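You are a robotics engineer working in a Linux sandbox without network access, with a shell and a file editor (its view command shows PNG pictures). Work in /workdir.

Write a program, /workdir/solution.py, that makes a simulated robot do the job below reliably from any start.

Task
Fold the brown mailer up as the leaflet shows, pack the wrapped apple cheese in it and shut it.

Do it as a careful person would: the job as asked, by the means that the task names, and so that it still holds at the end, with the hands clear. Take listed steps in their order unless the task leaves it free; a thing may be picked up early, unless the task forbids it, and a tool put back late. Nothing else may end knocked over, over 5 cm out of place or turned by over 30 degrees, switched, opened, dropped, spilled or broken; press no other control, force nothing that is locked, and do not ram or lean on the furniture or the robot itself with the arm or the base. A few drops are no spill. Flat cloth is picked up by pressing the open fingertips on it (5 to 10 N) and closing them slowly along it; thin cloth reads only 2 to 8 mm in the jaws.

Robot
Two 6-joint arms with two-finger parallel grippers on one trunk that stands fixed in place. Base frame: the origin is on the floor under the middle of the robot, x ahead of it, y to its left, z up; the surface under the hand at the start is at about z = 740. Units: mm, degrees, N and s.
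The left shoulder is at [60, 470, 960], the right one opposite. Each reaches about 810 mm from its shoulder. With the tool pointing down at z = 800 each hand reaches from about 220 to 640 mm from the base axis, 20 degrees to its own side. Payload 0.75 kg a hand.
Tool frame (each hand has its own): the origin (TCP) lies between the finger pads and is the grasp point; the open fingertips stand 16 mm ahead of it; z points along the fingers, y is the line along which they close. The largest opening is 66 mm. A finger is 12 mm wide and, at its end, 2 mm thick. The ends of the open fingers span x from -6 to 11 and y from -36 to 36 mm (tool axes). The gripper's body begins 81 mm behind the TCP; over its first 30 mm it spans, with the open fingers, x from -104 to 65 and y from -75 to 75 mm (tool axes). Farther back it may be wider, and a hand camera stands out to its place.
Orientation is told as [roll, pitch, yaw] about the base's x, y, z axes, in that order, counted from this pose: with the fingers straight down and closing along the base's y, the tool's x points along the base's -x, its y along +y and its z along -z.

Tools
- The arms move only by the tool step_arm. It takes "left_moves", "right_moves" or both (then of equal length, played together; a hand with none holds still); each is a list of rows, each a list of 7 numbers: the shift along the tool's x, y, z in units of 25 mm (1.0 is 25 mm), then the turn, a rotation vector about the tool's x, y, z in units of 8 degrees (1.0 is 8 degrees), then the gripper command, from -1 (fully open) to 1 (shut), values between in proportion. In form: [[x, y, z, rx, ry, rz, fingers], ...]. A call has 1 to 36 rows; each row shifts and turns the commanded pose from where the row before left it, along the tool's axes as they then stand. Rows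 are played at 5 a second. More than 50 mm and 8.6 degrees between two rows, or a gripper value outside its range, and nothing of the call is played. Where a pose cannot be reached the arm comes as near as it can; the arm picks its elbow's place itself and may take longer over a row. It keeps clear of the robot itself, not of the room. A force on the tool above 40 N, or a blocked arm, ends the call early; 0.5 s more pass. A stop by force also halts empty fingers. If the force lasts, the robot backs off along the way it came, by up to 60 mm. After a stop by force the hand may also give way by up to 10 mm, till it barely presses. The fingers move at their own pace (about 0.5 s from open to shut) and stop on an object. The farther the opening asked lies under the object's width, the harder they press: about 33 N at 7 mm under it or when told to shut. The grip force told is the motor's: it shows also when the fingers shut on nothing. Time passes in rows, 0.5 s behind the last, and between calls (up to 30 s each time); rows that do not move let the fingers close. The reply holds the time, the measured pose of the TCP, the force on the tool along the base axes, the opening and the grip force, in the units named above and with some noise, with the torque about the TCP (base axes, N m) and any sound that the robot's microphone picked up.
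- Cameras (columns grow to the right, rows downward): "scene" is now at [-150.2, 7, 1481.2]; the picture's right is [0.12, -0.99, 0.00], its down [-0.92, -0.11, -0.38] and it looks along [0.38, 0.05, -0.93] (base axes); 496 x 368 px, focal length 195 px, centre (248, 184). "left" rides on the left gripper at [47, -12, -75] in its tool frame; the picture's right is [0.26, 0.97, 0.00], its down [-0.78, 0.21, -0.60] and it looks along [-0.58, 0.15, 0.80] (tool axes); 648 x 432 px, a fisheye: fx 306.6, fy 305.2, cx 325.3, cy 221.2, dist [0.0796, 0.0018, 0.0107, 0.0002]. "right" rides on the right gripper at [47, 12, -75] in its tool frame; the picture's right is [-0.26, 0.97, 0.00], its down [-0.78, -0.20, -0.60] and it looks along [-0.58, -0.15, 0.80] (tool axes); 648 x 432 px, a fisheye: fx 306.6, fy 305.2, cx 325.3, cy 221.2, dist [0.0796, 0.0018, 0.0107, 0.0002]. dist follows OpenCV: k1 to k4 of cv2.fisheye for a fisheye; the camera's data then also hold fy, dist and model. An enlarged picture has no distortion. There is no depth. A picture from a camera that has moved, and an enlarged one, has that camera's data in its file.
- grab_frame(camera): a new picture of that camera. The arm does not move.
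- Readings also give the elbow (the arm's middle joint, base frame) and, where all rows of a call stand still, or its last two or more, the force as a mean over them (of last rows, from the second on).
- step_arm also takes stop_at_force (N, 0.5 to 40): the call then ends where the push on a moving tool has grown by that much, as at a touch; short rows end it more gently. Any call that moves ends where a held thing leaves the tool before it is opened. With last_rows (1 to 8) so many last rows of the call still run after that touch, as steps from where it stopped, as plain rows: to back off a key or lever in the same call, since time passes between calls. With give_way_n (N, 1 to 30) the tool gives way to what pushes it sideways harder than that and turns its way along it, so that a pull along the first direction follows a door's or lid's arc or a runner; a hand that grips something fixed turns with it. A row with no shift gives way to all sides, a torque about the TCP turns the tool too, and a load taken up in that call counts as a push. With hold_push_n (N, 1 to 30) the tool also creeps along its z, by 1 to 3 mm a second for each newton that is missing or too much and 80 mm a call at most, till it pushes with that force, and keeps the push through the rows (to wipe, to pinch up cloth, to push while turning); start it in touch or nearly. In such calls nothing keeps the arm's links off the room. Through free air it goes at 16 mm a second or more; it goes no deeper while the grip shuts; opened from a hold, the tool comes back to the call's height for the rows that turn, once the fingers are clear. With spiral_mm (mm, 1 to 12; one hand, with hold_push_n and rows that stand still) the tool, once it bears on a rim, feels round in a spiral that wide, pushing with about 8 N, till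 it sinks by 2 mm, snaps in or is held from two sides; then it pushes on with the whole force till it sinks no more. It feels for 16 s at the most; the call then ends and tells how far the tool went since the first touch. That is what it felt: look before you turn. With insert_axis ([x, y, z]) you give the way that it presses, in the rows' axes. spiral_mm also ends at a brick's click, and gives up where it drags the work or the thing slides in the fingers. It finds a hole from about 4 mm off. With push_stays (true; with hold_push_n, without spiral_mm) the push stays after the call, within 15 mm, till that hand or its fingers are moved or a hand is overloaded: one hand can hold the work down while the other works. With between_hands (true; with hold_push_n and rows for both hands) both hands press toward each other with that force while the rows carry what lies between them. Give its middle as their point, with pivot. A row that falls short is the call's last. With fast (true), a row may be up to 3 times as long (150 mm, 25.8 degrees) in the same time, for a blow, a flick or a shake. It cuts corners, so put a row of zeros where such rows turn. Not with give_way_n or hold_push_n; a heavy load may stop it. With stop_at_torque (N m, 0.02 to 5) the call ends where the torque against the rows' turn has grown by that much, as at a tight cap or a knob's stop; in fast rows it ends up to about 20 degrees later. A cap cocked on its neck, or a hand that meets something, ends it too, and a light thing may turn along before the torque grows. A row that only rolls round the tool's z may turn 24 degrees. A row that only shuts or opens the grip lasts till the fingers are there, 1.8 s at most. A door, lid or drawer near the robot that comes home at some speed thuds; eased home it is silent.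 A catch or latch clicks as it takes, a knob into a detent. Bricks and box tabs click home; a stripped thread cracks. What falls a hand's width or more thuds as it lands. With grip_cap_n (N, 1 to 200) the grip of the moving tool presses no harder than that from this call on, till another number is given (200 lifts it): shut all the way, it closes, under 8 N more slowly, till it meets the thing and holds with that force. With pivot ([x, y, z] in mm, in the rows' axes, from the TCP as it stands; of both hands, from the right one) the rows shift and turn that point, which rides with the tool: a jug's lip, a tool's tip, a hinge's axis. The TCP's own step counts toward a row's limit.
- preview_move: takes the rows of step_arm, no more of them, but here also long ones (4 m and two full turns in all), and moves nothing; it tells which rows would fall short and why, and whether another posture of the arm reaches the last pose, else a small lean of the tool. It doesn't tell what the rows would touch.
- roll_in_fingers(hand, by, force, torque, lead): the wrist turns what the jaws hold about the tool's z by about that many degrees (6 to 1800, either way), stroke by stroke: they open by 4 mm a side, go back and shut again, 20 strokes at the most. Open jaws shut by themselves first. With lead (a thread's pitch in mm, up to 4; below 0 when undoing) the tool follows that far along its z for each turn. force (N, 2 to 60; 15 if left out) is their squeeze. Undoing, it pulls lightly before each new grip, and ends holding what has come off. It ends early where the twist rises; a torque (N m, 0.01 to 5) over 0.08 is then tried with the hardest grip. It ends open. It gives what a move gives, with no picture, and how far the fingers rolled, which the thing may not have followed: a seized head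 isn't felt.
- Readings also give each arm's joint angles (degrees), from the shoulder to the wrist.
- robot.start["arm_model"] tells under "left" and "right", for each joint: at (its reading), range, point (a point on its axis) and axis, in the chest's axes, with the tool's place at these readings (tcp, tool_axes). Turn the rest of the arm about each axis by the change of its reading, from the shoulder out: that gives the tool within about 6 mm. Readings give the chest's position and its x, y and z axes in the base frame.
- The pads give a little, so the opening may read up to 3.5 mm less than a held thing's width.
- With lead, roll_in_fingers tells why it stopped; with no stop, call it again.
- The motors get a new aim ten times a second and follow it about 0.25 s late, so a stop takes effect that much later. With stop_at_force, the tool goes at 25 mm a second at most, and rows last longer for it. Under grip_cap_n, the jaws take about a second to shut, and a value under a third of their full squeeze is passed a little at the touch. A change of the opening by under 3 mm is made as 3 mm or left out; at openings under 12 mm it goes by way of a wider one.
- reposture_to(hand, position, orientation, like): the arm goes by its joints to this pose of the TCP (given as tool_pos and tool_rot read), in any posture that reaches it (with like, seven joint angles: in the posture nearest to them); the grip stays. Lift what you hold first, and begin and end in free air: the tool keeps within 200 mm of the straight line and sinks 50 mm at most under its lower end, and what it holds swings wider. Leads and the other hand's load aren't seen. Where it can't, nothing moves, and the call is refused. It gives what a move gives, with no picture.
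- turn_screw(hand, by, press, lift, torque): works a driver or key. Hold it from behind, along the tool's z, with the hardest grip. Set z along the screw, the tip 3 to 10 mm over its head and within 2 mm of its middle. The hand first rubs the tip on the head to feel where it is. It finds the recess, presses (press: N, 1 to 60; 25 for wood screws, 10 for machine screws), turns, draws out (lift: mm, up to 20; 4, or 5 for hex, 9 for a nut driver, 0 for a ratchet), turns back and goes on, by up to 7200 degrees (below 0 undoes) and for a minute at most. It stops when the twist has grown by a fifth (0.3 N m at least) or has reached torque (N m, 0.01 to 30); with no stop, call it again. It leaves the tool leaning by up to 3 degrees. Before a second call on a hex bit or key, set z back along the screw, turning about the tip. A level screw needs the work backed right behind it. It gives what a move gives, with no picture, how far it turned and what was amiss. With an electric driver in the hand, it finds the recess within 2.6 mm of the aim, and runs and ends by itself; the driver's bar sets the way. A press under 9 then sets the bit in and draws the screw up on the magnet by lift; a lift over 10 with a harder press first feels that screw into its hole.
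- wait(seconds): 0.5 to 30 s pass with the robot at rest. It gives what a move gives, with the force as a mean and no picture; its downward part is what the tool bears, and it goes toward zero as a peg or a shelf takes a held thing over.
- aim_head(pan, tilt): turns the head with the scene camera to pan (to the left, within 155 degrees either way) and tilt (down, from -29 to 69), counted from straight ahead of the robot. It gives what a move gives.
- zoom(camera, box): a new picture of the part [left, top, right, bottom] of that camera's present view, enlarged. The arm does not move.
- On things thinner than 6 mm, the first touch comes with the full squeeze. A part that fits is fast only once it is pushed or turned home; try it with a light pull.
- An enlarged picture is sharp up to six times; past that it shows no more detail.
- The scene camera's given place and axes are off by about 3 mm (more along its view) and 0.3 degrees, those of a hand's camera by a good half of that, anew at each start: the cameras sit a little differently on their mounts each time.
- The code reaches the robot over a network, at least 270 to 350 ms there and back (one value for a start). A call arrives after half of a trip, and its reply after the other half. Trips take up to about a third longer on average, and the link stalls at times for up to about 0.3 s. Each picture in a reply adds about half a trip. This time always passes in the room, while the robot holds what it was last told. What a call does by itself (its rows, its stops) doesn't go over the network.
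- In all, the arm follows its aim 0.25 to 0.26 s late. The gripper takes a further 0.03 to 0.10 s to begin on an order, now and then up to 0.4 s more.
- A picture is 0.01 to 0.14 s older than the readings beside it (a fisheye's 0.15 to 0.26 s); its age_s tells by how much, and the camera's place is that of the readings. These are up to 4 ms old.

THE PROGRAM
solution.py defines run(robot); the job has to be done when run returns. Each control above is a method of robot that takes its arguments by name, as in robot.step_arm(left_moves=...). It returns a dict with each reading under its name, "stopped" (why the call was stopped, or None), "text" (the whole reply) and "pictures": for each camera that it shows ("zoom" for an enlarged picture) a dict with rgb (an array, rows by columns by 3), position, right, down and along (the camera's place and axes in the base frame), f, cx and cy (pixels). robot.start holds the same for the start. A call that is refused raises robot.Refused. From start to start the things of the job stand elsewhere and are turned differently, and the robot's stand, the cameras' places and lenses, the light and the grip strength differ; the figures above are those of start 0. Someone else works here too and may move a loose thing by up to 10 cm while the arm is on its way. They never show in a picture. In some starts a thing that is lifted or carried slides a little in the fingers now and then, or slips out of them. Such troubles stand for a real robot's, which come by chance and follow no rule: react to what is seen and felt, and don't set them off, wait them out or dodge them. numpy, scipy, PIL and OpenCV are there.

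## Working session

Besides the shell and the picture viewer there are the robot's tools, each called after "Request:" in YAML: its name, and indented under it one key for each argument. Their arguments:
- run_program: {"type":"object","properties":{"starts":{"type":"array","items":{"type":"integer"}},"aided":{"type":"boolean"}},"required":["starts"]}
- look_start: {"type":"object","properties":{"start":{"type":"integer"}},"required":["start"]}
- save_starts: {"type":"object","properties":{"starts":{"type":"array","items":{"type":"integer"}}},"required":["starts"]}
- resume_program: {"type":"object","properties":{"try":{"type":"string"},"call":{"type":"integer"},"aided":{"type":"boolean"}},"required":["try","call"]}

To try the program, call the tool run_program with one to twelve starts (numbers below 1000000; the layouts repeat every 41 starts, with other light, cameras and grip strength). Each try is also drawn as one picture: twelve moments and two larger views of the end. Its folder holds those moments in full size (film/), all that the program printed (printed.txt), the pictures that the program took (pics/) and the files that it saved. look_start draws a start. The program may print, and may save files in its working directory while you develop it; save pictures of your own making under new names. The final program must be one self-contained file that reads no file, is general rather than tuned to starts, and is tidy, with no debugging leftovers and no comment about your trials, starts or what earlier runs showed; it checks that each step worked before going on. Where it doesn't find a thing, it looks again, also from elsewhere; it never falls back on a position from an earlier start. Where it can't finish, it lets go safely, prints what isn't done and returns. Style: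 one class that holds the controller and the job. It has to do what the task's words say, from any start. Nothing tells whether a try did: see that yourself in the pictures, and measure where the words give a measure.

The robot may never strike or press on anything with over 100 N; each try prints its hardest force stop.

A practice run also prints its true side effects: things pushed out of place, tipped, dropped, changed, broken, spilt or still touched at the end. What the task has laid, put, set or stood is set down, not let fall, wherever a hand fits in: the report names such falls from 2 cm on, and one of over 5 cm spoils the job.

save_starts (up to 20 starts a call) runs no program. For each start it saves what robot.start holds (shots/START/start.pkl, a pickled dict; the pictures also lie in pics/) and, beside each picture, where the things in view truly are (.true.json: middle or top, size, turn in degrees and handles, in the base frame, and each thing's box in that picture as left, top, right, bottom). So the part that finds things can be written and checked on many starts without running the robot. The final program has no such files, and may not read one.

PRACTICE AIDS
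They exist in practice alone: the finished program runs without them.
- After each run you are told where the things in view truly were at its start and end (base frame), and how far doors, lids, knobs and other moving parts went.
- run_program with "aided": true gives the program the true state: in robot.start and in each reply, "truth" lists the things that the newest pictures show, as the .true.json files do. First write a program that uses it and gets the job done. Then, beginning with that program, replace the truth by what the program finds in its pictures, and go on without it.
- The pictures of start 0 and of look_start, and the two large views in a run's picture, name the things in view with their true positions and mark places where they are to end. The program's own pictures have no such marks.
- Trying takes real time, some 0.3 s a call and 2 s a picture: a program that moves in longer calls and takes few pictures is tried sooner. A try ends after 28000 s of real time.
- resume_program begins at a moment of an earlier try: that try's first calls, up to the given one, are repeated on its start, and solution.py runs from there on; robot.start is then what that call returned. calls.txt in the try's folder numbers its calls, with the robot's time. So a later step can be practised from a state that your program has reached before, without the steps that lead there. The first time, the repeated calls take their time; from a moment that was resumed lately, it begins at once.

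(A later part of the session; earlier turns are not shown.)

View /workdir/pics/a.png

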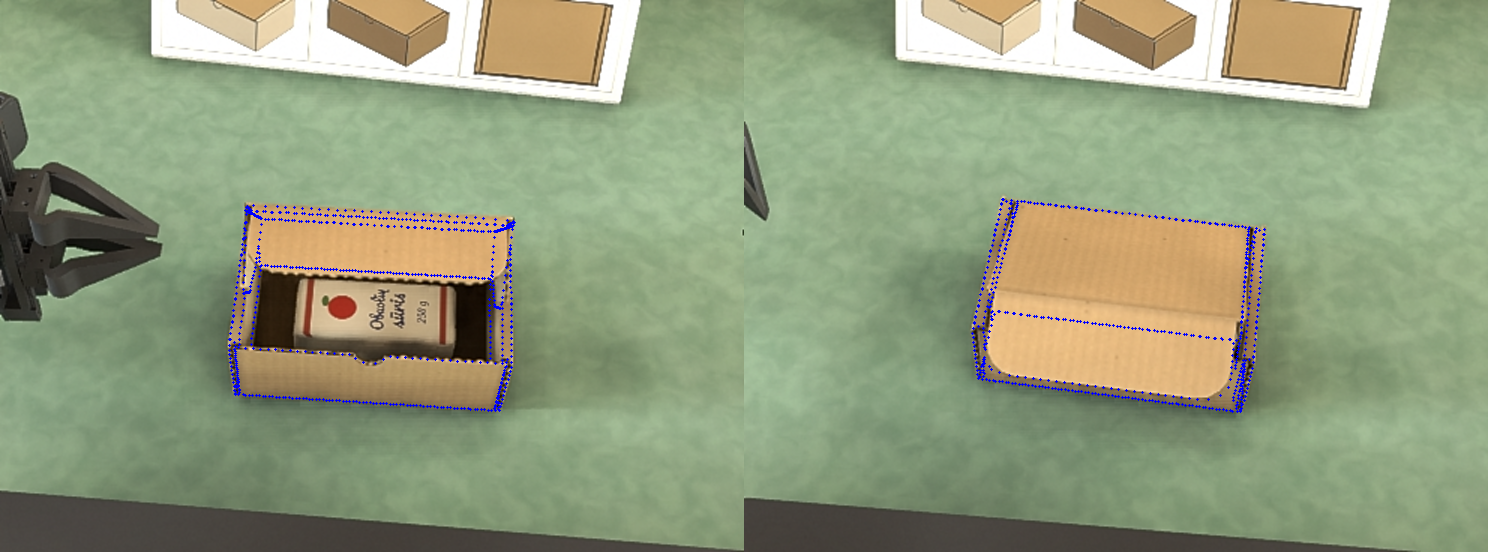

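```bash
cd /workdir && wc -l core.py harness.py && sed -n 1,420p core.py
```

```text
 1492 core.py
   74 harness.py
 1566 total
"""Fold a roll-end mailer, pack the cheese in it and shut it, with two soft-jointed arms."""
import re
from collections import Counter
from contextlib import suppress

import cv2
import numpy as np
from scipy.optimize import least_squares
from scipy.spatial.distance import cdist
from scipy.spatial.transform import Rotation

LEFT, RIGHT = 1, -1
HAND = {LEFT: 'left', RIGHT: 'right'}
TABLE = 740.0                 # height of the table top
HALF = 1.4                    # half the card's thickness
TIP = 16.0                    # from the TCP to the fingertips
OPEN = 66.0                   # largest opening of the fingers


def vec(*values):
    return np.array(values, float)


def turn(x, y, z):
    """Rotation matrix of a rotation vector in degrees."""
    return cv2.Rodrigues(np.radians(vec(x, y, z)))[0]


def turn_of(matrix):
    return Rotation.from_matrix(matrix).as_rotvec(degrees=True)


def polar(angle):
    return vec(np.cos(np.radians(angle)), np.sin(np.radians(angle)))


# ---------------------------------------------------------------- the arms

DOWN = np.diag([-1.0, 1.0, -1.0])
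JOINT_AXES = vec((0, 0, 1), (0, 1, 0), (0, 1, 0), (1, 0, 0), (0, 1, 0), (1, 0, 0))
JOINT_STEPS = vec((60, -470, 960), (0, 0, 0), (60, 0, 300), (300, 0, 0), (0, 0, 0), (0, 0, 0))
FLANGE = vec((0, 0, 1), (0, 1, 0), (-1, 0, 0))
WRIST_TO_TCP = 199.8
JOINT_LOW = vec(-170, -100, 8, -170, 4, -170)
JOINT_HIGH = vec(170, 68, 174, 170, 122, 170)
STIFFNESS = np.radians(vec(65, 230, 230, 60, 90, 15))            # N m per degree
CALIBRATION_SPREAD = vec(1, 1, 1, 3, 3, 4, 5, 5, 5, 2, 2, 2)     # joint zeros, shift of the arm, shift of its camera


def mirror(side):
    """Takes what is written for the left hand to the given hand."""
    return np.diag([1.0, side, 1.0])


def to_world(place, point, side=LEFT):
    """A point in the frame of a thing on the table, written for its left side, in the robot's frame."""
    return vec(place['x'], place['y'], TABLE) + point @ mirror(side) @ turn(0, 0, -place['heading'])


def from_world(place, point, side=LEFT):
    return (point - vec(place['x'], place['y'], TABLE)) @ turn(0, 0, place['heading']) @ mirror(side)


def distance(place, other):
    return np.hypot(place['x'] - other['x'], place['y'] - other['y'])


def aim(azimuth, dip, roll=0, lean=0):
    """Tool axes pointing to azimuth, dip below level, rolled about z, then leant about the closing line."""
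    return turn(0, 0, azimuth) @ turn(0, dip - 90, 0) @ DOWN @ turn(0, 0, roll) @ turn(0, lean, 0)


def arm_chain(side, joints):
    """TCP, tool axes, and the origin and axis of each joint."""
    point, axes, origins, hinges = np.zeros(3), np.eye(3), [], []
    rotations = Rotation.from_rotvec(JOINT_AXES * (joints - vec(0, 0, 90, 0, 0, 0))[:, None], degrees=True)
    for step, axis, rotation in zip(JOINT_STEPS, JOINT_AXES, rotations.as_matrix()):
        point = point + axes @ step
        origins.append(point)
        hinges.append(axes @ axis)
        axes = axes @ rotation
    flip = mirror(-side)
    return (flip @ (point + axes[:, 0] * WRIST_TO_TCP), flip @ axes @ FLANGE @ flip,
            origins @ flip, -side * (hinges @ flip))


def arm_joints(side, point, axes):
    """Joint angles for a tool pose, or None where the arm does not reach it."""
    flip = mirror(-side)
    axes = flip @ axes @ flip
    wrist = flip @ point - axes[:, 2] * WRIST_TO_TCP - JOINT_STEPS[0]
    upper, fore = np.linalg.norm(JOINT_STEPS[2]), JOINT_STEPS[3, 0]
    cosine = (wrist @ wrist - upper ** 2 - fore ** 2) / (2 * upper * fore)
    if abs(cosine) > 1:
        return None
    bend, crook = np.arccos(cosine), np.arctan2(JOINT_STEPS[2, 0], JOINT_STEPS[2, 2])
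    lift = np.arctan2(np.hypot(*wrist[:2]), wrist[2]) - np.arctan2(fore * np.sin(bend), upper + fore * cosine)
    first = np.degrees([np.arctan2(wrist[1], wrist[0]), lift - crook, bend + crook])
    rest = (turn(0, 0, first[0]) @ turn(0, first[1] + first[2] - 90, 0)).T @ axes @ FLANGE.T
    joints = np.r_[first, np.degrees([np.arctan2(rest[1, 0], -rest[2, 0]), np.arccos(np.clip(rest[0, 0], -1, 1)),
                                      np.arctan2(rest[0, 1], rest[0, 2])])]
    return joints if (joints > JOINT_LOW).all() and (joints < JOINT_HIGH).all() else None


def servo_lead(side, joints, sense, force):
    """How far the joints' aim must lead them against sag, friction and a force exerted by the fingertips."""
    point, axes, origins, hinges = arm_chain(side, joints)

    def torque(at, load):
        return np.cross(hinges, at - origins) @ load / 1000

    weight = (torque(origins[2], vec(0, 0, 9.8)) * (np.arange(6) < 2) + torque(origins[3], vec(0, 0, 2.9))
              + torque(point + axes @ vec(-10, 0, -110), vec(0, 0, 8.8)))
    friction = vec(0.3, 0.1 * abs(weight[1]), 0.62, 0.25, 0.3, 0.4)
    return (weight * vec(0, 0.15, 0.16, 0.4, 0.4, 0) + friction * sense
            + torque(point + axes[:, 2] * TIP, force) / STIFFNESS)


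def lowest_corner(point, axes, opening):
    """Height over the table of the gripper's lowest corner: fingertip, knuckle, rail or camera."""
    corners = vec((6, opening / 2, TIP), (27, opening / 2 + 31, -56), (18, 75, -77))
    corners = np.r_[corners, corners * (-1, 1, 1), vec((-104, 22, -81), (65, 21, -68))]
    return (point + np.r_[corners, corners * (1, -1, 1)] @ axes.T)[:, 2].min() - TABLE


def row_between(start, end):
    """The row of step_arm that leads from one commanded pose and opening to the next."""
    shift, twist = (end[0] - start[0]) @ start[1], turn_of(start[1].T @ end[1])
    return [*(shift / 25).tolist(), *(twist / 8).tolist(), float(np.clip(1 - 2 * end[2] / OPEN, -1, 1))]


# ---------------------------------------------------------------- the blank
# Mailer frame: origin under the middle of the base, x toward the lid, y to the left.

def cut_blank():
    """For each panel: its parent, a point and the axis of its crease, and its outline in the flat blank."""
    def whole(half):
        return half + [(x, -y) for x, y in half[::-1]]

    panels = {
        'base': (None, (0, 0, 0), (0, 0, 1), whole([(-61.5, 98.2), (61.5, 98.2)])),
        'front': ('base', (-61.5, 0, 0), (0, 1, 0),
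                  whole([(-113.5, 1), (-116.5, 8), (-124.5, 11.5), (-124.5, 95), (-61.5, 95)])),
        'back': ('base', (61.5, 0, 0), (0, -1, 0), whole([(61.5, 95), (124.4, 95)])),
        'lid': ('back', (124.4, 0, 0), (0, -1, 0), whole([(124.4, 87), (244.1, 87)])),
        'tuck': ('lid', (244.1, 0, 0), (0, -1, 0),
                 whole([(244.1, 82.5), (284, 82.5), (293, 80), (299.6, 73.5), (302, 64.5)]))}
    ear = [(65, 95), (65, 148), (68.5, 152), (107, 152), (120, 128), (122, 95)]
    flaps = [
        ('front ear', 'front', [(-x, y) for x, y in ear]),
        ('back ear', 'back', ear),
        ('outer', 'base', [(-63, 98.2), (-63, 161.4), (63, 161.4), (63, 98.2)]),
        ('top', '{} outer', [(-58.5, 161.4), (-58.5, 168.1), (58.5, 168.1), (58.5, 161.4)]),
        ('inner', '{} top', [(-58.5, 168.1), (-56, 229), (-45, 229), (-43, 232), (-22, 232), (-20, 229), (20, 229),
                             (22, 232), (43, 232), (45, 229), (56, 229), (58.5, 168.1)]),
        ('wing', 'lid', [(126.4, 87), (128.4, 95), (133.4, 105), (141.3, 115), (152.5, 125), (178.5, 141),
                         (219.5, 141), (238, 87)])]
    for side, hand in HAND.items():
        for name, parent, outline in flaps:
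            panels[f'{hand} {name}'] = (parent.format(hand), (0, side * outline[0][1], 0), (side, 0, 0),
                                        [(x, side * y) for x, y in outline])
    return panels


def trace_blank():
    """Points along all panel edges with their outward normals and panels, and a stencil of each panel."""
    points, normals, owners, stencils = [], [], [], []
    for index, (_, _, _, outline) in enumerate(BLANK.values()):
        outline = vec(*outline)
        if cv2.contourArea(outline.astype('f4'), True) < 0:
            outline = outline[::-1]
        stencil = np.zeros(STENCIL_SIZE, np.uint8)
        cv2.fillPoly(stencil, [np.round((outline + STENCIL_ORIGIN)[:, ::-1] * 32).astype('i4')], 1, shift=4)
        stencils.append(stencil)
        for start, end in zip(outline, np.roll(outline, -1, 0)):
            length = np.linalg.norm(end - start)
            count = int(length / 5)
            for share in (np.arange(count) + 0.5) / max(count, 1):
                points.append([*(start + share * (end - start)), 0])
                normals.append(np.cross([*(end - start), 0], (0, 0, 1)) / length)
                owners.append(index)
    return vec(*points), vec(*normals), np.array(owners), stencils


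BLANK = cut_blank()
PANELS = list(BLANK)
STENCIL_ORIGIN, STENCIL_SIZE = vec(140, 250), (920, 1000)       # two cells to the millimetre
EDGE_POINTS, EDGE_NORMALS, EDGE_PANELS, STENCILS = trace_blank()
EDGE_IS_CUT = sum(STENCILS)[tuple(np.round(((EDGE_POINTS + EDGE_NORMALS * 1.2)[:, :2] + STENCIL_ORIGIN) * 2).astype(int).T)] == 0
EDGE_IS_HINGE = np.array([not np.cross(point - BLANK[PANELS[index]][1], BLANK[PANELS[index]][2]).any()
                          for point, index in zip(EDGE_POINTS, EDGE_PANELS)])
OUTLINES = [np.c_[vec(*panel[3]), np.zeros(len(panel[3]))] for panel in BLANK.values()]


def panel_frames(mailer):
    """Axes and origins that take each panel from the flat blank to where it is; mailer holds place and angles."""
    axes, origins = [], []
    for name, (parent, point, axis, _) in BLANK.items():
        if parent is None:
            axes.append(turn(0, 0, mailer['heading']))
            origins.append(vec(mailer['x'], mailer['y'], TABLE + HALF))
        else:
            above, fold = PANELS.index(parent), turn(*vec(*axis) * mailer.get(name, 0))
            axes.append(axes[above] @ fold)
            origins.append(origins[above] + axes[above] @ (point - fold @ point))
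    return vec(*axes), vec(*origins)


def panel_frame(panel, angles):
    """Axes and origin that take one panel from the flat blank to its place in the mailer frame."""
    axes, origins = panel_frames({**angles, 'x': 0, 'y': 0, 'heading': 0})
    return axes[PANELS.index(panel)], origins[PANELS.index(panel)] - vec(0, 0, TABLE)


def spot(panel, point, angles):
    """Where a point of the flat blank (its z counted from the card's middle) gets to in the mailer frame."""
    axes, origin = panel_frame(panel, angles)
    return axes @ point + origin


def first_hits(frames, eye, targets):
    """For rays from the eye through the targets: the first panel met (-1 for none) and how far before the target."""
    rays = targets - eye
    nearest, met = np.full(len(rays), np.inf), np.full(len(rays), -1)
    for index, (axes, origin) in enumerate(zip(*frames)):
        start, way = (eye - origin) @ axes, rays @ axes
        share = -start[2] / np.where(abs(way[:, 2]) < 1e-9, 1e-9, way[:, 2])
        cell = np.round((start[:2] + share[:, None] * way[:, :2] + STENCIL_ORIGIN) * 2)
        cell = np.clip(cell, 0, vec(*STENCIL_SIZE) - 1).astype(int)
        hit = (share > 0) & (share < nearest) & (STENCILS[index][cell[:, 0], cell[:, 1]] > 0)
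        nearest[hit], met[hit] = share[hit], index
    return met, (1 - nearest) * np.linalg.norm(rays, axis=1)


def panel_edges(frames, eye, depth=HALF):
    """The edge points as seen from the eye (on the rim that bounds the card), their normals and tangents."""
    axes, origins = frames[0][EDGE_PANELS], frames[1][EDGE_PANELS]
    points = np.einsum('nij,nj->ni', axes, EDGE_POINTS) + origins
    normals, faces = np.einsum('nij,nj->ni', axes, EDGE_NORMALS), axes[:, :, 2]
    rim = -np.sign(((points - eye) * faces).sum(1) * ((points - eye) * normals).sum(1))
    return points + depth * rim[:, None] * faces, normals, np.cross(faces, normals)


# ---------------------------------------------------------------- pictures

def make_view(picture):
    """A picture's camera, its colours with the cast taken out by the green table, and masks of card, wrap and table."""
    rgb = cv2.GaussianBlur(np.asarray(picture['rgb'], 'f4'), (0, 0), 0.8) + 4
    red, green, blue = rgb.transpose(2, 0, 1)
    light, redness, yellowness = rgb.mean(2), (red - green) / (red + green), (green - blue) / (green + blue)
    greenish = (redness < -0.02) & (yellowness > 0) & (light > 60)
    if greenish.mean() > 0.02:
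        redness -= np.clip(np.median(redness[greenish]) + 0.07, -0.03, 0.03)
    table = (redness < -0.033) & (yellowness > -0.02)
    bright = np.median(light[table]) if table.any() else 128
    return {'eye': vec(*picture['position']), 'axes': vec(picture['right'], picture['down'], picture['along']).T,
            'focus': vec(picture['f'], picture.get('fy') or picture['f']), 'centre': vec(picture['cx'], picture['cy']),
            'fisheye': picture.get('dist'), 'light': light, 'table': (table & (light > 0.3 * bright)).astype('f4'),
            'card': ((redness > 0.03) & (yellowness > 0.05)).astype('f4'), 'card cue': redness,
            'brown': redness + yellowness, 'lit': light > 0.6 * bright,
            'wrap': ((redness > -0.033) & (rgb.max(2) > 0.7 * bright)).astype('f4'), 'wrap cue': redness + 0.08 * np.log(light)}


def shifted(view, about, change):
    """The view with its camera shifted by change[:3] and turned by change[3:] about a point."""
    rotation = turn(*change[3:])
    return {**view, 'eye': about + change[:3] + rotation @ (view['eye'] - about), 'axes': rotation @ view['axes']}


def project(view, points):
    local = (points - view['eye']) @ view['axes']
    if view['fisheye'] is None:
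        scale = 1 / np.maximum(local[..., 2], 1e-3)
    else:
        radius = np.maximum(np.hypot(local[..., 0], local[..., 1]), 1e-9)
        angle = np.arctan2(radius, local[..., 2])
        scale = angle * np.polyval([*view['fisheye'][::-1], 1], angle ** 2) / radius
    return local[..., :2] * scale[..., None] * view['focus'] + view['centre']


def sample(image, pixels):
    """The image's values at these pixels, zero outside it."""
    grid = np.clip(pixels.reshape(-1, pixels.shape[-2], 2), -9, 9999).astype('f4')
    values = cv2.remap(image, grid, None, cv2.INTER_LINEAR, borderMode=cv2.BORDER_CONSTANT, borderValue=0)
    return values.reshape(pixels.shape[:-1] + image.shape[2:])


def across(view, points, normals, tangents):
    """Pixels of edge points and the picture's unit directions that lead outward across the edge."""
    pixels = project(view, points)
    outward = (project(view, points + tangents * 0.2) - pixels)[:, ::-1] * (1, -1)
    outward *= np.sign(((project(view, points + normals * 0.2) - pixels) * outward).sum(1))[:, None]
    return pixels, outward / (np.linalg.norm(outward, axis=1)[:, None] + 1e-9)


def find_rims(view, inside, pixels, outward, span):
    """Across each edge point: how far off the thing ends and the table begins, and whether it was found."""
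    steps = np.arange(-span - 4, span + 4.1, 0.5)
    lines = pixels[:, None] + steps[None, :, None] * outward[:, None]
    thing, table, cue = (sample(view[name], lines) for name in (inside, 'table', inside + ' cue'))
    strength = np.minimum(thing[:, :-16], table[:, 16:]) * (cue[:, 6:-10] - cue[:, 10:-6])
    best = (strength * np.exp(-0.5 * (steps[8:-8] / span) ** 2)).argmax(1)
    return steps[8:-8][best], strength[np.arange(len(best)), best] > 0.025


def fit_edges(pixels_of, measure, spread, spans, start=None):
    """Fits parameters, held near zero by their spread, so that modelled edges fall on the picture's edges.

    Returns them, their information matrix, and how many edge points agree and were found.
    """
    values = np.zeros(len(spread)) if start is None else vec(*start)
    prior = np.diag(1 / np.square(spread))
    for span in spans:
        chosen, outward, offsets = measure(values, span)
        pixels = pixels_of(values)[chosen]
        slopes = np.stack([((pixels_of(values + 0.01 * unit)[chosen] - pixels) * outward).sum(1) / 0.01
                           for unit in np.eye(len(values))], 1)
        step, noise = np.zeros(len(values)), max(span / 5, 0.8)
        for _ in range(6):
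            weights = 0.25 / (noise ** 2 + (offsets - slopes @ step) ** 2)
            information = slopes.T @ (slopes * weights[:, None]) + prior
            step = np.linalg.solve(information, slopes.T @ (weights * offsets) - prior @ values)
        values = values + step
    return values, information, int((abs(offsets - slopes @ step) < 1.5).sum()), len(offsets)


def fit_camera(view, mailer, about, spread, span):
    """The shift and turn of a camera that lay the mailer's outline on its picture."""
    frames = panel_frames(mailer)
    points, normals, tangents = panel_edges(frames, view['eye'])
    free = first_hits(frames, view['eye'], points + 3 * normals)[0] < 0
    points, normals, tangents = points[free], normals[free], tangents[free]

    def pixels_of(change):
        return project(shifted(view, about, change), points)

    def measure(change, reach):
        pixels, outward = across(shifted(view, about, change), points, normals, tangents)
        offsets, found = find_rims(view, 'card', pixels, outward, reach)
        return found, outward[found], offsets[found]

    spans = [max(round(span * share), 4) for share in (1, 1, 0.8, 0.6, 0.4, 0.25, 0.15, 0.1, 0, 0)]
    return fit_edges(pixels_of, measure, spread, spans)


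PLACE = ('x', 'y', 'heading')
FOLD_RANGES = {'front': (0, 130), 'back': (0, 130), 'lid': (-4, 96), 'tuck': (-4, 100), 'front ear': (-60, 110),
               'back ear': (-60, 110), 'outer': (0, 96), 'top': (0, 96), 'inner': (0, 104), 'wing': (-10, 100)}
FOLDS = {name: FOLD_RANGES[name.removeprefix('left ').removeprefix('right ')] for name in PANELS[1:]}
USUAL_FOLDS = [dict(zip(names, angles)) for names, stages in (
    (('back', 'lid', 'tuck', 'left wing', 'right wing'),
     ((0, 0, 0, 0, 0), (41, 0, 0, 0, 0), (85, 0, 0, 0, 0), (88, 12, 0, 45, 45), (89, 32, 0, 86, 86), (90, 37, 48, 87, 87),
      (90, 55, 60, 87, 87), (91, 78, 43, 88, 88), (91, 91, 89, 89, 89))),
    (('front', 'left front ear', 'right front ear'), ((0, 0, 0), (20, 0, 0), (75, -10, -10), (90, -25, -30))),
    *((('front', f'{hand} front ear', f'{hand} back ear'), ((85, 86, 90),)) for hand in HAND.values()),
    *(((f'{hand} outer', f'{hand} top', f'{hand} inner'),
       ((0, 0, 0), (0, 0, 19), (44, 0, 20), (32, 55, 18), (51, 53, 62), (90, 81, 99))) for hand in HAND.values()))
    for angles in stages]
AREA_WEIGHT, PRIOR_WEIGHT = 0.08, 7


def make_judge(view):
    """A function that tells how well a state of the mailer explains a picture, by its area and by its cut edges."""
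    brown = view['brown'] / np.median(view['brown'][view['card'] > 0])
    area = view['card'] * (brown > 0.65) - np.maximum(view['table'], view['lit'] & (brown < 0.5))
    clear = cv2.erode(cv2.dilate(abs(area), np.ones((7, 7))), np.ones((15, 15)))
    slopes = np.stack([np.stack(np.gradient(image)[::-1], -1) for image in (np.log(view['light']), 2.5 * view['card cue'])])
    products = cv2.GaussianBlur(np.einsum('kijm,kijn->ijmn', slopes, slopes).reshape(*area.shape, 4), (0, 0), 1.1)
    products /= max(0.03 ** 2, 7 * np.median(products[..., 0][area > 0]))

    def judge(mailer, with_edges=True):
        frames, covered = panel_frames(mailer), np.zeros(area.shape, np.uint8)
        for outline, axes, origin in zip(OUTLINES, *frames):
            for face in (HALF, -HALF):
                corners = project(view, (outline + (0, 0, face)) @ axes.T + origin)
                cv2.fillPoly(covered, [np.round(corners * 16).astype('i4')], 1, shift=4)
        score = cv2.mean(area, covered)[0] * cv2.countNonZero(covered) * AREA_WEIGHT
        if with_edges:
            sharp = EDGE_IS_CUT | EDGE_IS_HINGE & (vec(*(mailer.get(name, 0) for name in PANELS))[EDGE_PANELS] > 60)
            points, _, tangents = (values[sharp] for values in panel_edges(frames, view['eye'], 0))
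            pixels = project(view, points)
            seen = (first_hits(frames, view['eye'], points)[1] < 4) & (sample(clear, pixels) > 0.5)
            pixels, along = pixels[seen], project(view, points[seen] + tangents[seen]) - pixels[seen]
            length = np.linalg.norm(along, axis=1) + 1e-6
            outward = along[:, ::-1] * (1, -1) / length[:, None]
            contrast = np.einsum('nm,nmk,nk->n', outward, sample(products, pixels).reshape(-1, 2, 2), outward)
            crowd = np.maximum(np.exp(-cdist(pixels, pixels, 'sqeuclidean') / 14) @ length / 1.35, 1)
            score += length / crowd @ np.clip(np.log(contrast + 1e-6), -2.5, 2)
        return score

    return judge


def recognise(view, before):
    """The state of the mailer that best explains a picture; what is hidden stays as it was before."""
    judge, before = make_judge(view), {**dict.fromkeys(FOLDS, 0.0), **before}
    state = dict(before)

    def merit(option, with_edges):
        if any(not low - 1 < option[name] < high + 1 and option[name] != before[name] for name, (low, high) in FOLDS.items()):
            return -np.inf
        return judge(option, with_edges) - PRIOR_WEIGHT * sum(min(abs(option[name] - before[name]) / 10, 2) for name in FOLDS)

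    def improve(changes, with_edges=True):
        options = [state] + [{**state, **change} for change in changes]
        best = np.argmax([merit(option, with_edges) for option in options])
        state.update(options[best])
        return best > 0

    def improve_place(steps, with_edges):
        for step in steps:
            while improve([{name: state[name] + sign * step * unit} for name, unit in zip(PLACE, (1, 1, 0.4))
                           for sign in (1, -1)], with_edges):
                pass

    for _ in range(2):
        while improve(USUAL_FOLDS, False):
            pass
        improve_place((24, 8, 3), False)
    for step in (6, 4):
```

```bash
cd /workdir && cat harness.py && cat lk.py && cat s3.py && cat l.sh e.sh
```

```text
import sys,pickle,glob,builtins,traceback,time
import numpy as np, core
from core import *
np.set_printoptions(precision=1,suppress=True,linewidth=200)
_f=[]
def log(*a):
    if not _f: _f.append(open('log.txt','w'))
    builtins.print(*[f'{x:.1f}' if isinstance(x,(float,np.floating)) else {k:round(float(v),1) if isinstance(v,(float,np.floating)) else v for k,v in x.items()} if isinstance(x,dict) else x for x in a],file=_f[0],flush=True)
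core.print=log
class Dev(MailerJob):
    def __init__(s,robot,run=None):
        s.n=0; s.truth={}; s.rec=[]
        if run is None: super().__init__(robot)
        else:
            snaps=[pickle.load(open(f,'rb')) for f in glob.glob(f'/workdir/runs/{run}/snap*.pkl')]
            sn=min(snaps,key=lambda x:abs(x['readings']['time_s']-robot.start.get('time_s',x['readings']['time_s'])))
            s.__dict__.update(sn); s.robot=robot; s.rec=[]; s.until=None; log('resumed at call',s.n,s.readings['time_s'],robot.start.get('time_s'))
        s.note(robot.start)
    def note(s,r):
        for t in r.get('truth') or []: s.truth[t['name'].replace('brown mailer','').strip() or 'base']=t
    def call(s,tool,**a):
        s.n+=1; r=super().call(tool,**a); s.note(r)
        if tool=='zoom': s.last_zoom=r['pictures']['zoom']
        if tool in('step_arm','reposture_to'):
            extra=[l[:170] for l in r['text'].split('\n') if l.strip() and not l.startswith(('left_','right_','time_s','chest','head pan','truth')) and 'joints allow' not in l and 'stops so far' not in l]
            if r['stopped'] or extra: log('   !',s.n,r['stopped'] or extra)
        return r
    def snap(s,name):
        s.call('wait',seconds=0.5)
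        d={k:v for k,v in s.__dict__.items() if k not in('robot','rec')}; d['readings']={k:v for k,v in s.readings.items() if k!='pictures'}
        pickle.dump(d,open(f'snap{s.n}.pkl','wb')); log(f'== {name}: call {s.n} t {s.readings["time_s"]}',*[s.mailer[k] for k in('x','y','heading')])
    def sight(s,side):
        b=s.true_pose(side); ok=super().sight(side); a=s.true_pose(side)
        ok and len(s.sightings[side])>1 or log('sight',HAND[side],ok,a[0]-b[0],s.calibration[side]); return ok
    def say(s,side,finger=0,*more):
        m=s.true_pose(side,s.joints[side])[0]
        log(s.n,HAND[side][0],'tip',s.fingertip(side,finger),'err',s.true_pose(side)[0]-m,'F',s.read(side,'contact_force'),'w',s.read(side,'width'),*more)
    def shot(s,P=(20,0,40),size=420):
        v=s.zoom(to_world(s.mailer,vec(*P)),size); s.angles(); return v
    def angles(s):
        b=s.truth.get('base')
        if b: log('   ang',s.n,{k.replace(' wall','').replace('left ','L').replace('right ','R'):round(t['now']) for k,t in s.truth.items() if 'now' in t and abs(t['now'])>1.5 and 'switch' not in k}.__repr__().replace("'",''),b['centre'],b['yaw']+90,b['tilt'])
    def true_state(s):
        b=s.truth['base']; m={'x':b['centre'][0],'y':b['centre'][1],'heading':b['yaw']+90}
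        for k,t in s.truth.items():
            if 'now' in t and 'switch' not in k: m[k.replace('wall top','top').replace(' wall','').replace('lid wing','wing').replace(' flap','')]=t['now']
        return m
    def note_crease(s,sides,f,shot=False):
        for side in sides: s.say(side,f,s.fingertip(side,-f),s.read(side,'grip_force'))
        if shot: s.shot(size=600)
    def note_peak(s,side=LEFT):
        s.say(side,1,s.fingertip(side,-1))
        s.shot(size=600)
    def closeup(s,side,P,half=90):
        v=s.hand_view(side)[0]; c=np.clip(project(v,to_world(s.mailer,vec(*P))),(half,half*.67),(648-half,432-half*.67))
        s.call('zoom',camera=HAND[side],box=[int(x) for x in np.r_[c-(half,half*.67),c+(half,half*.67)]])
    def look(s,*names):
        v=s.zoom(to_world(s.mailer,vec(30,0,50)),560); s.angles(); m=s.true_state()
        if not hasattr(s,'bias'): s.bias={k:s.mailer[k]-m[k] for k in'xy'}
        for k in'xy': m[k]+=s.bias[k]
        pickle.dump((s.last_zoom,s.scene_error,s.mailer,m),open(f'look{s.n}.pkl','wb'))
        about=to_world(m,(0,0,0)); c,_,agree,found=fit_camera(v,m,about,vec(3,3,.01,.001,.001,1),5)
        s.mailer={**m,'x':m['x']-c[0],'y':m['y']-c[1],'heading':m['heading']-c[5]}
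    def do(s,name,*a):
        log('>>',name,*a[:1]); s.heard=''
        super().do(name,*a); s.snap(name+' '+s.heard)
        if s.until==name: raise SystemExit
    until=None; step=do
def guard(f):
    def run(robot):
        try: f(robot)
        except SystemExit: pass
        except Exception: log(traceback.format_exc()[-900:])
    return run
"""offline test of the recogniser on look pickles: python3 lk.py glob [every]"""
import sys,glob,pickle,time,core
from core import *
from multiprocessing import Pool
def short(k): return k.replace('left ','L').replace('right ','R').replace(' ear','E').replace('front','f').replace('back','b').replace('inner','in').replace('outer','out').replace('wing','W')
def one(f):
    pic,err,prev,true=pickle.load(open(f,'rb'))[:4]; v=shifted(make_view(pic),*err); t=time.time()
    if abs(prev['x']-true['x'])<1e-9: return None
    st,score=recognise(v,prev); st,agree=refine(v,st)
    return f,st,true,score,agree,time.time()-t
if __name__=='__main__':
    F=sorted(sum([glob.glob(f'runs/{g}') for g in sys.argv[1].split(',')],[]),key=lambda x:(x.split('/')[1],int(x.split('look')[1][:-4])))[::int(sys.argv[2]) if len(sys.argv)>2 else 1]
    E={}; A=[]; T=[]; bad=0; LIM=float(sys.argv[3]) if len(sys.argv)>3 else 8
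    for r in Pool(2).imap(one,F):
        if not r: continue
        f,st,true,score,agree,t=r; T.append(t); A.append(agree)
        e={k:st[k]-true.get(k,0) for k in st}
        for h in('left','right'):
            if true.get(h+' outer',0)>84: e[h+' front ear']=e[h+' back ear']=0
        for k,v in e.items(): E.setdefault(short(k).lstrip('LR'),[]).append(v)
        big={short(k):f'{true.get(k,0):.0f}>{st[k]:.0f}' for k,v in e.items() if abs(v)>(4 if k in('x','y') else 1.5 if k=='heading' else LIM)}
        if big: bad+=1; print(f[5:-4].replace('_start','s').replace('/look',':'),round(score),round(agree,2),' '.join(f'{k}={v}' for k,v in big.items()))
    print(len(T),'looks',bad,'flagged; time',np.mean(T).round(1),np.max(T).round(1),np.percentile(A,[0,5,10,25,50]).round(2))
    print(' '.join(f'{k} {np.median(v):.1f}/{np.percentile(np.abs(v),90):.1f}' for k,v in E.items()))
import sys,pickle
from core import *
from PIL import Image
ims=[]
for a in sys.argv[1:]:
    r,n=a.split(':'); pic,err,prev,true=pickle.load(open(f"runs/{r.replace('s','_start')}/look{n}.pkl",'rb'))[:4]; v=shifted(make_view(pic),*err)
    st,sc=recognise(v,prev); st,ag=refine(v,st); J=make_judge(v); print(a,round(sc),round(J(st)),round(J(refine(v,true)[0])),ag)
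    im=cv2.resize(np.array(pic['rgb']),None,fx=1.5,fy=1.5,interpolation=cv2.INTER_CUBIC); fr=panel_frames(st); p=panel_edges(fr,v['eye'],0)[0]; p=p[first_hits(fr,v['eye'],p)[1]<4]
    for x,y in (project(v,p)+.5)*1.5-.5: cv2.circle(im,(int(round(x)),int(round(y))),1,(0,0,255),-1)
    ims.append(im)
Image.fromarray(np.hstack(ims)).save('pics/a.png')
# usage: sh l.sh RUN(prefix or -) [from-regex] [to-regex] [cols] [hide]
n=$1; [ "$n" = - ] && n=$(ls -d runs/*/ | tail -1 | cut -c6-8)
for r in runs/${n}*; do echo "#### $r"; grep -v '^ *[~^]*$' $r/log.txt | grep -v "File \|^ *self\.\|plans =\|try: f\|raceback\|getattr" | sed -n "/${2:-.}/,/${3:-NEVER}/p" | sed "s/ ear/E/g; s/: /=/g; s/, / /g; s/front/f/g; s/back/b/g; s/inner/in/g; s/outer/out/g; s/lid wing/W/g; s/ flap//g; s/  */ /g; s/ tip / /; s/\[ /[/g; s/ \]/]/g; s/the force on the tool passed its limit/FORCE/; s/(the readings.*//; s/; the commanded.*//" | sed -E "${5:+s/[LR](out|in|top|fE|bE)=-?[0-9]+ ?//g}" | cut -c1-${4:-150}; done
# tail of logs without traceback noise
n=$(ls -d runs/*/ | tail -1 | cut -c6-8)
for r in runs/${n}_*; do echo "## $r"; grep -v '^ *[~^]*$' $r/log.txt | grep -v "File \|^ *self\.\|plans =\|try: f\|raceback\|getattr" | sed 's/  */ /g' | cut -c1-${2:-150} | tail -${1:-7}; done
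```

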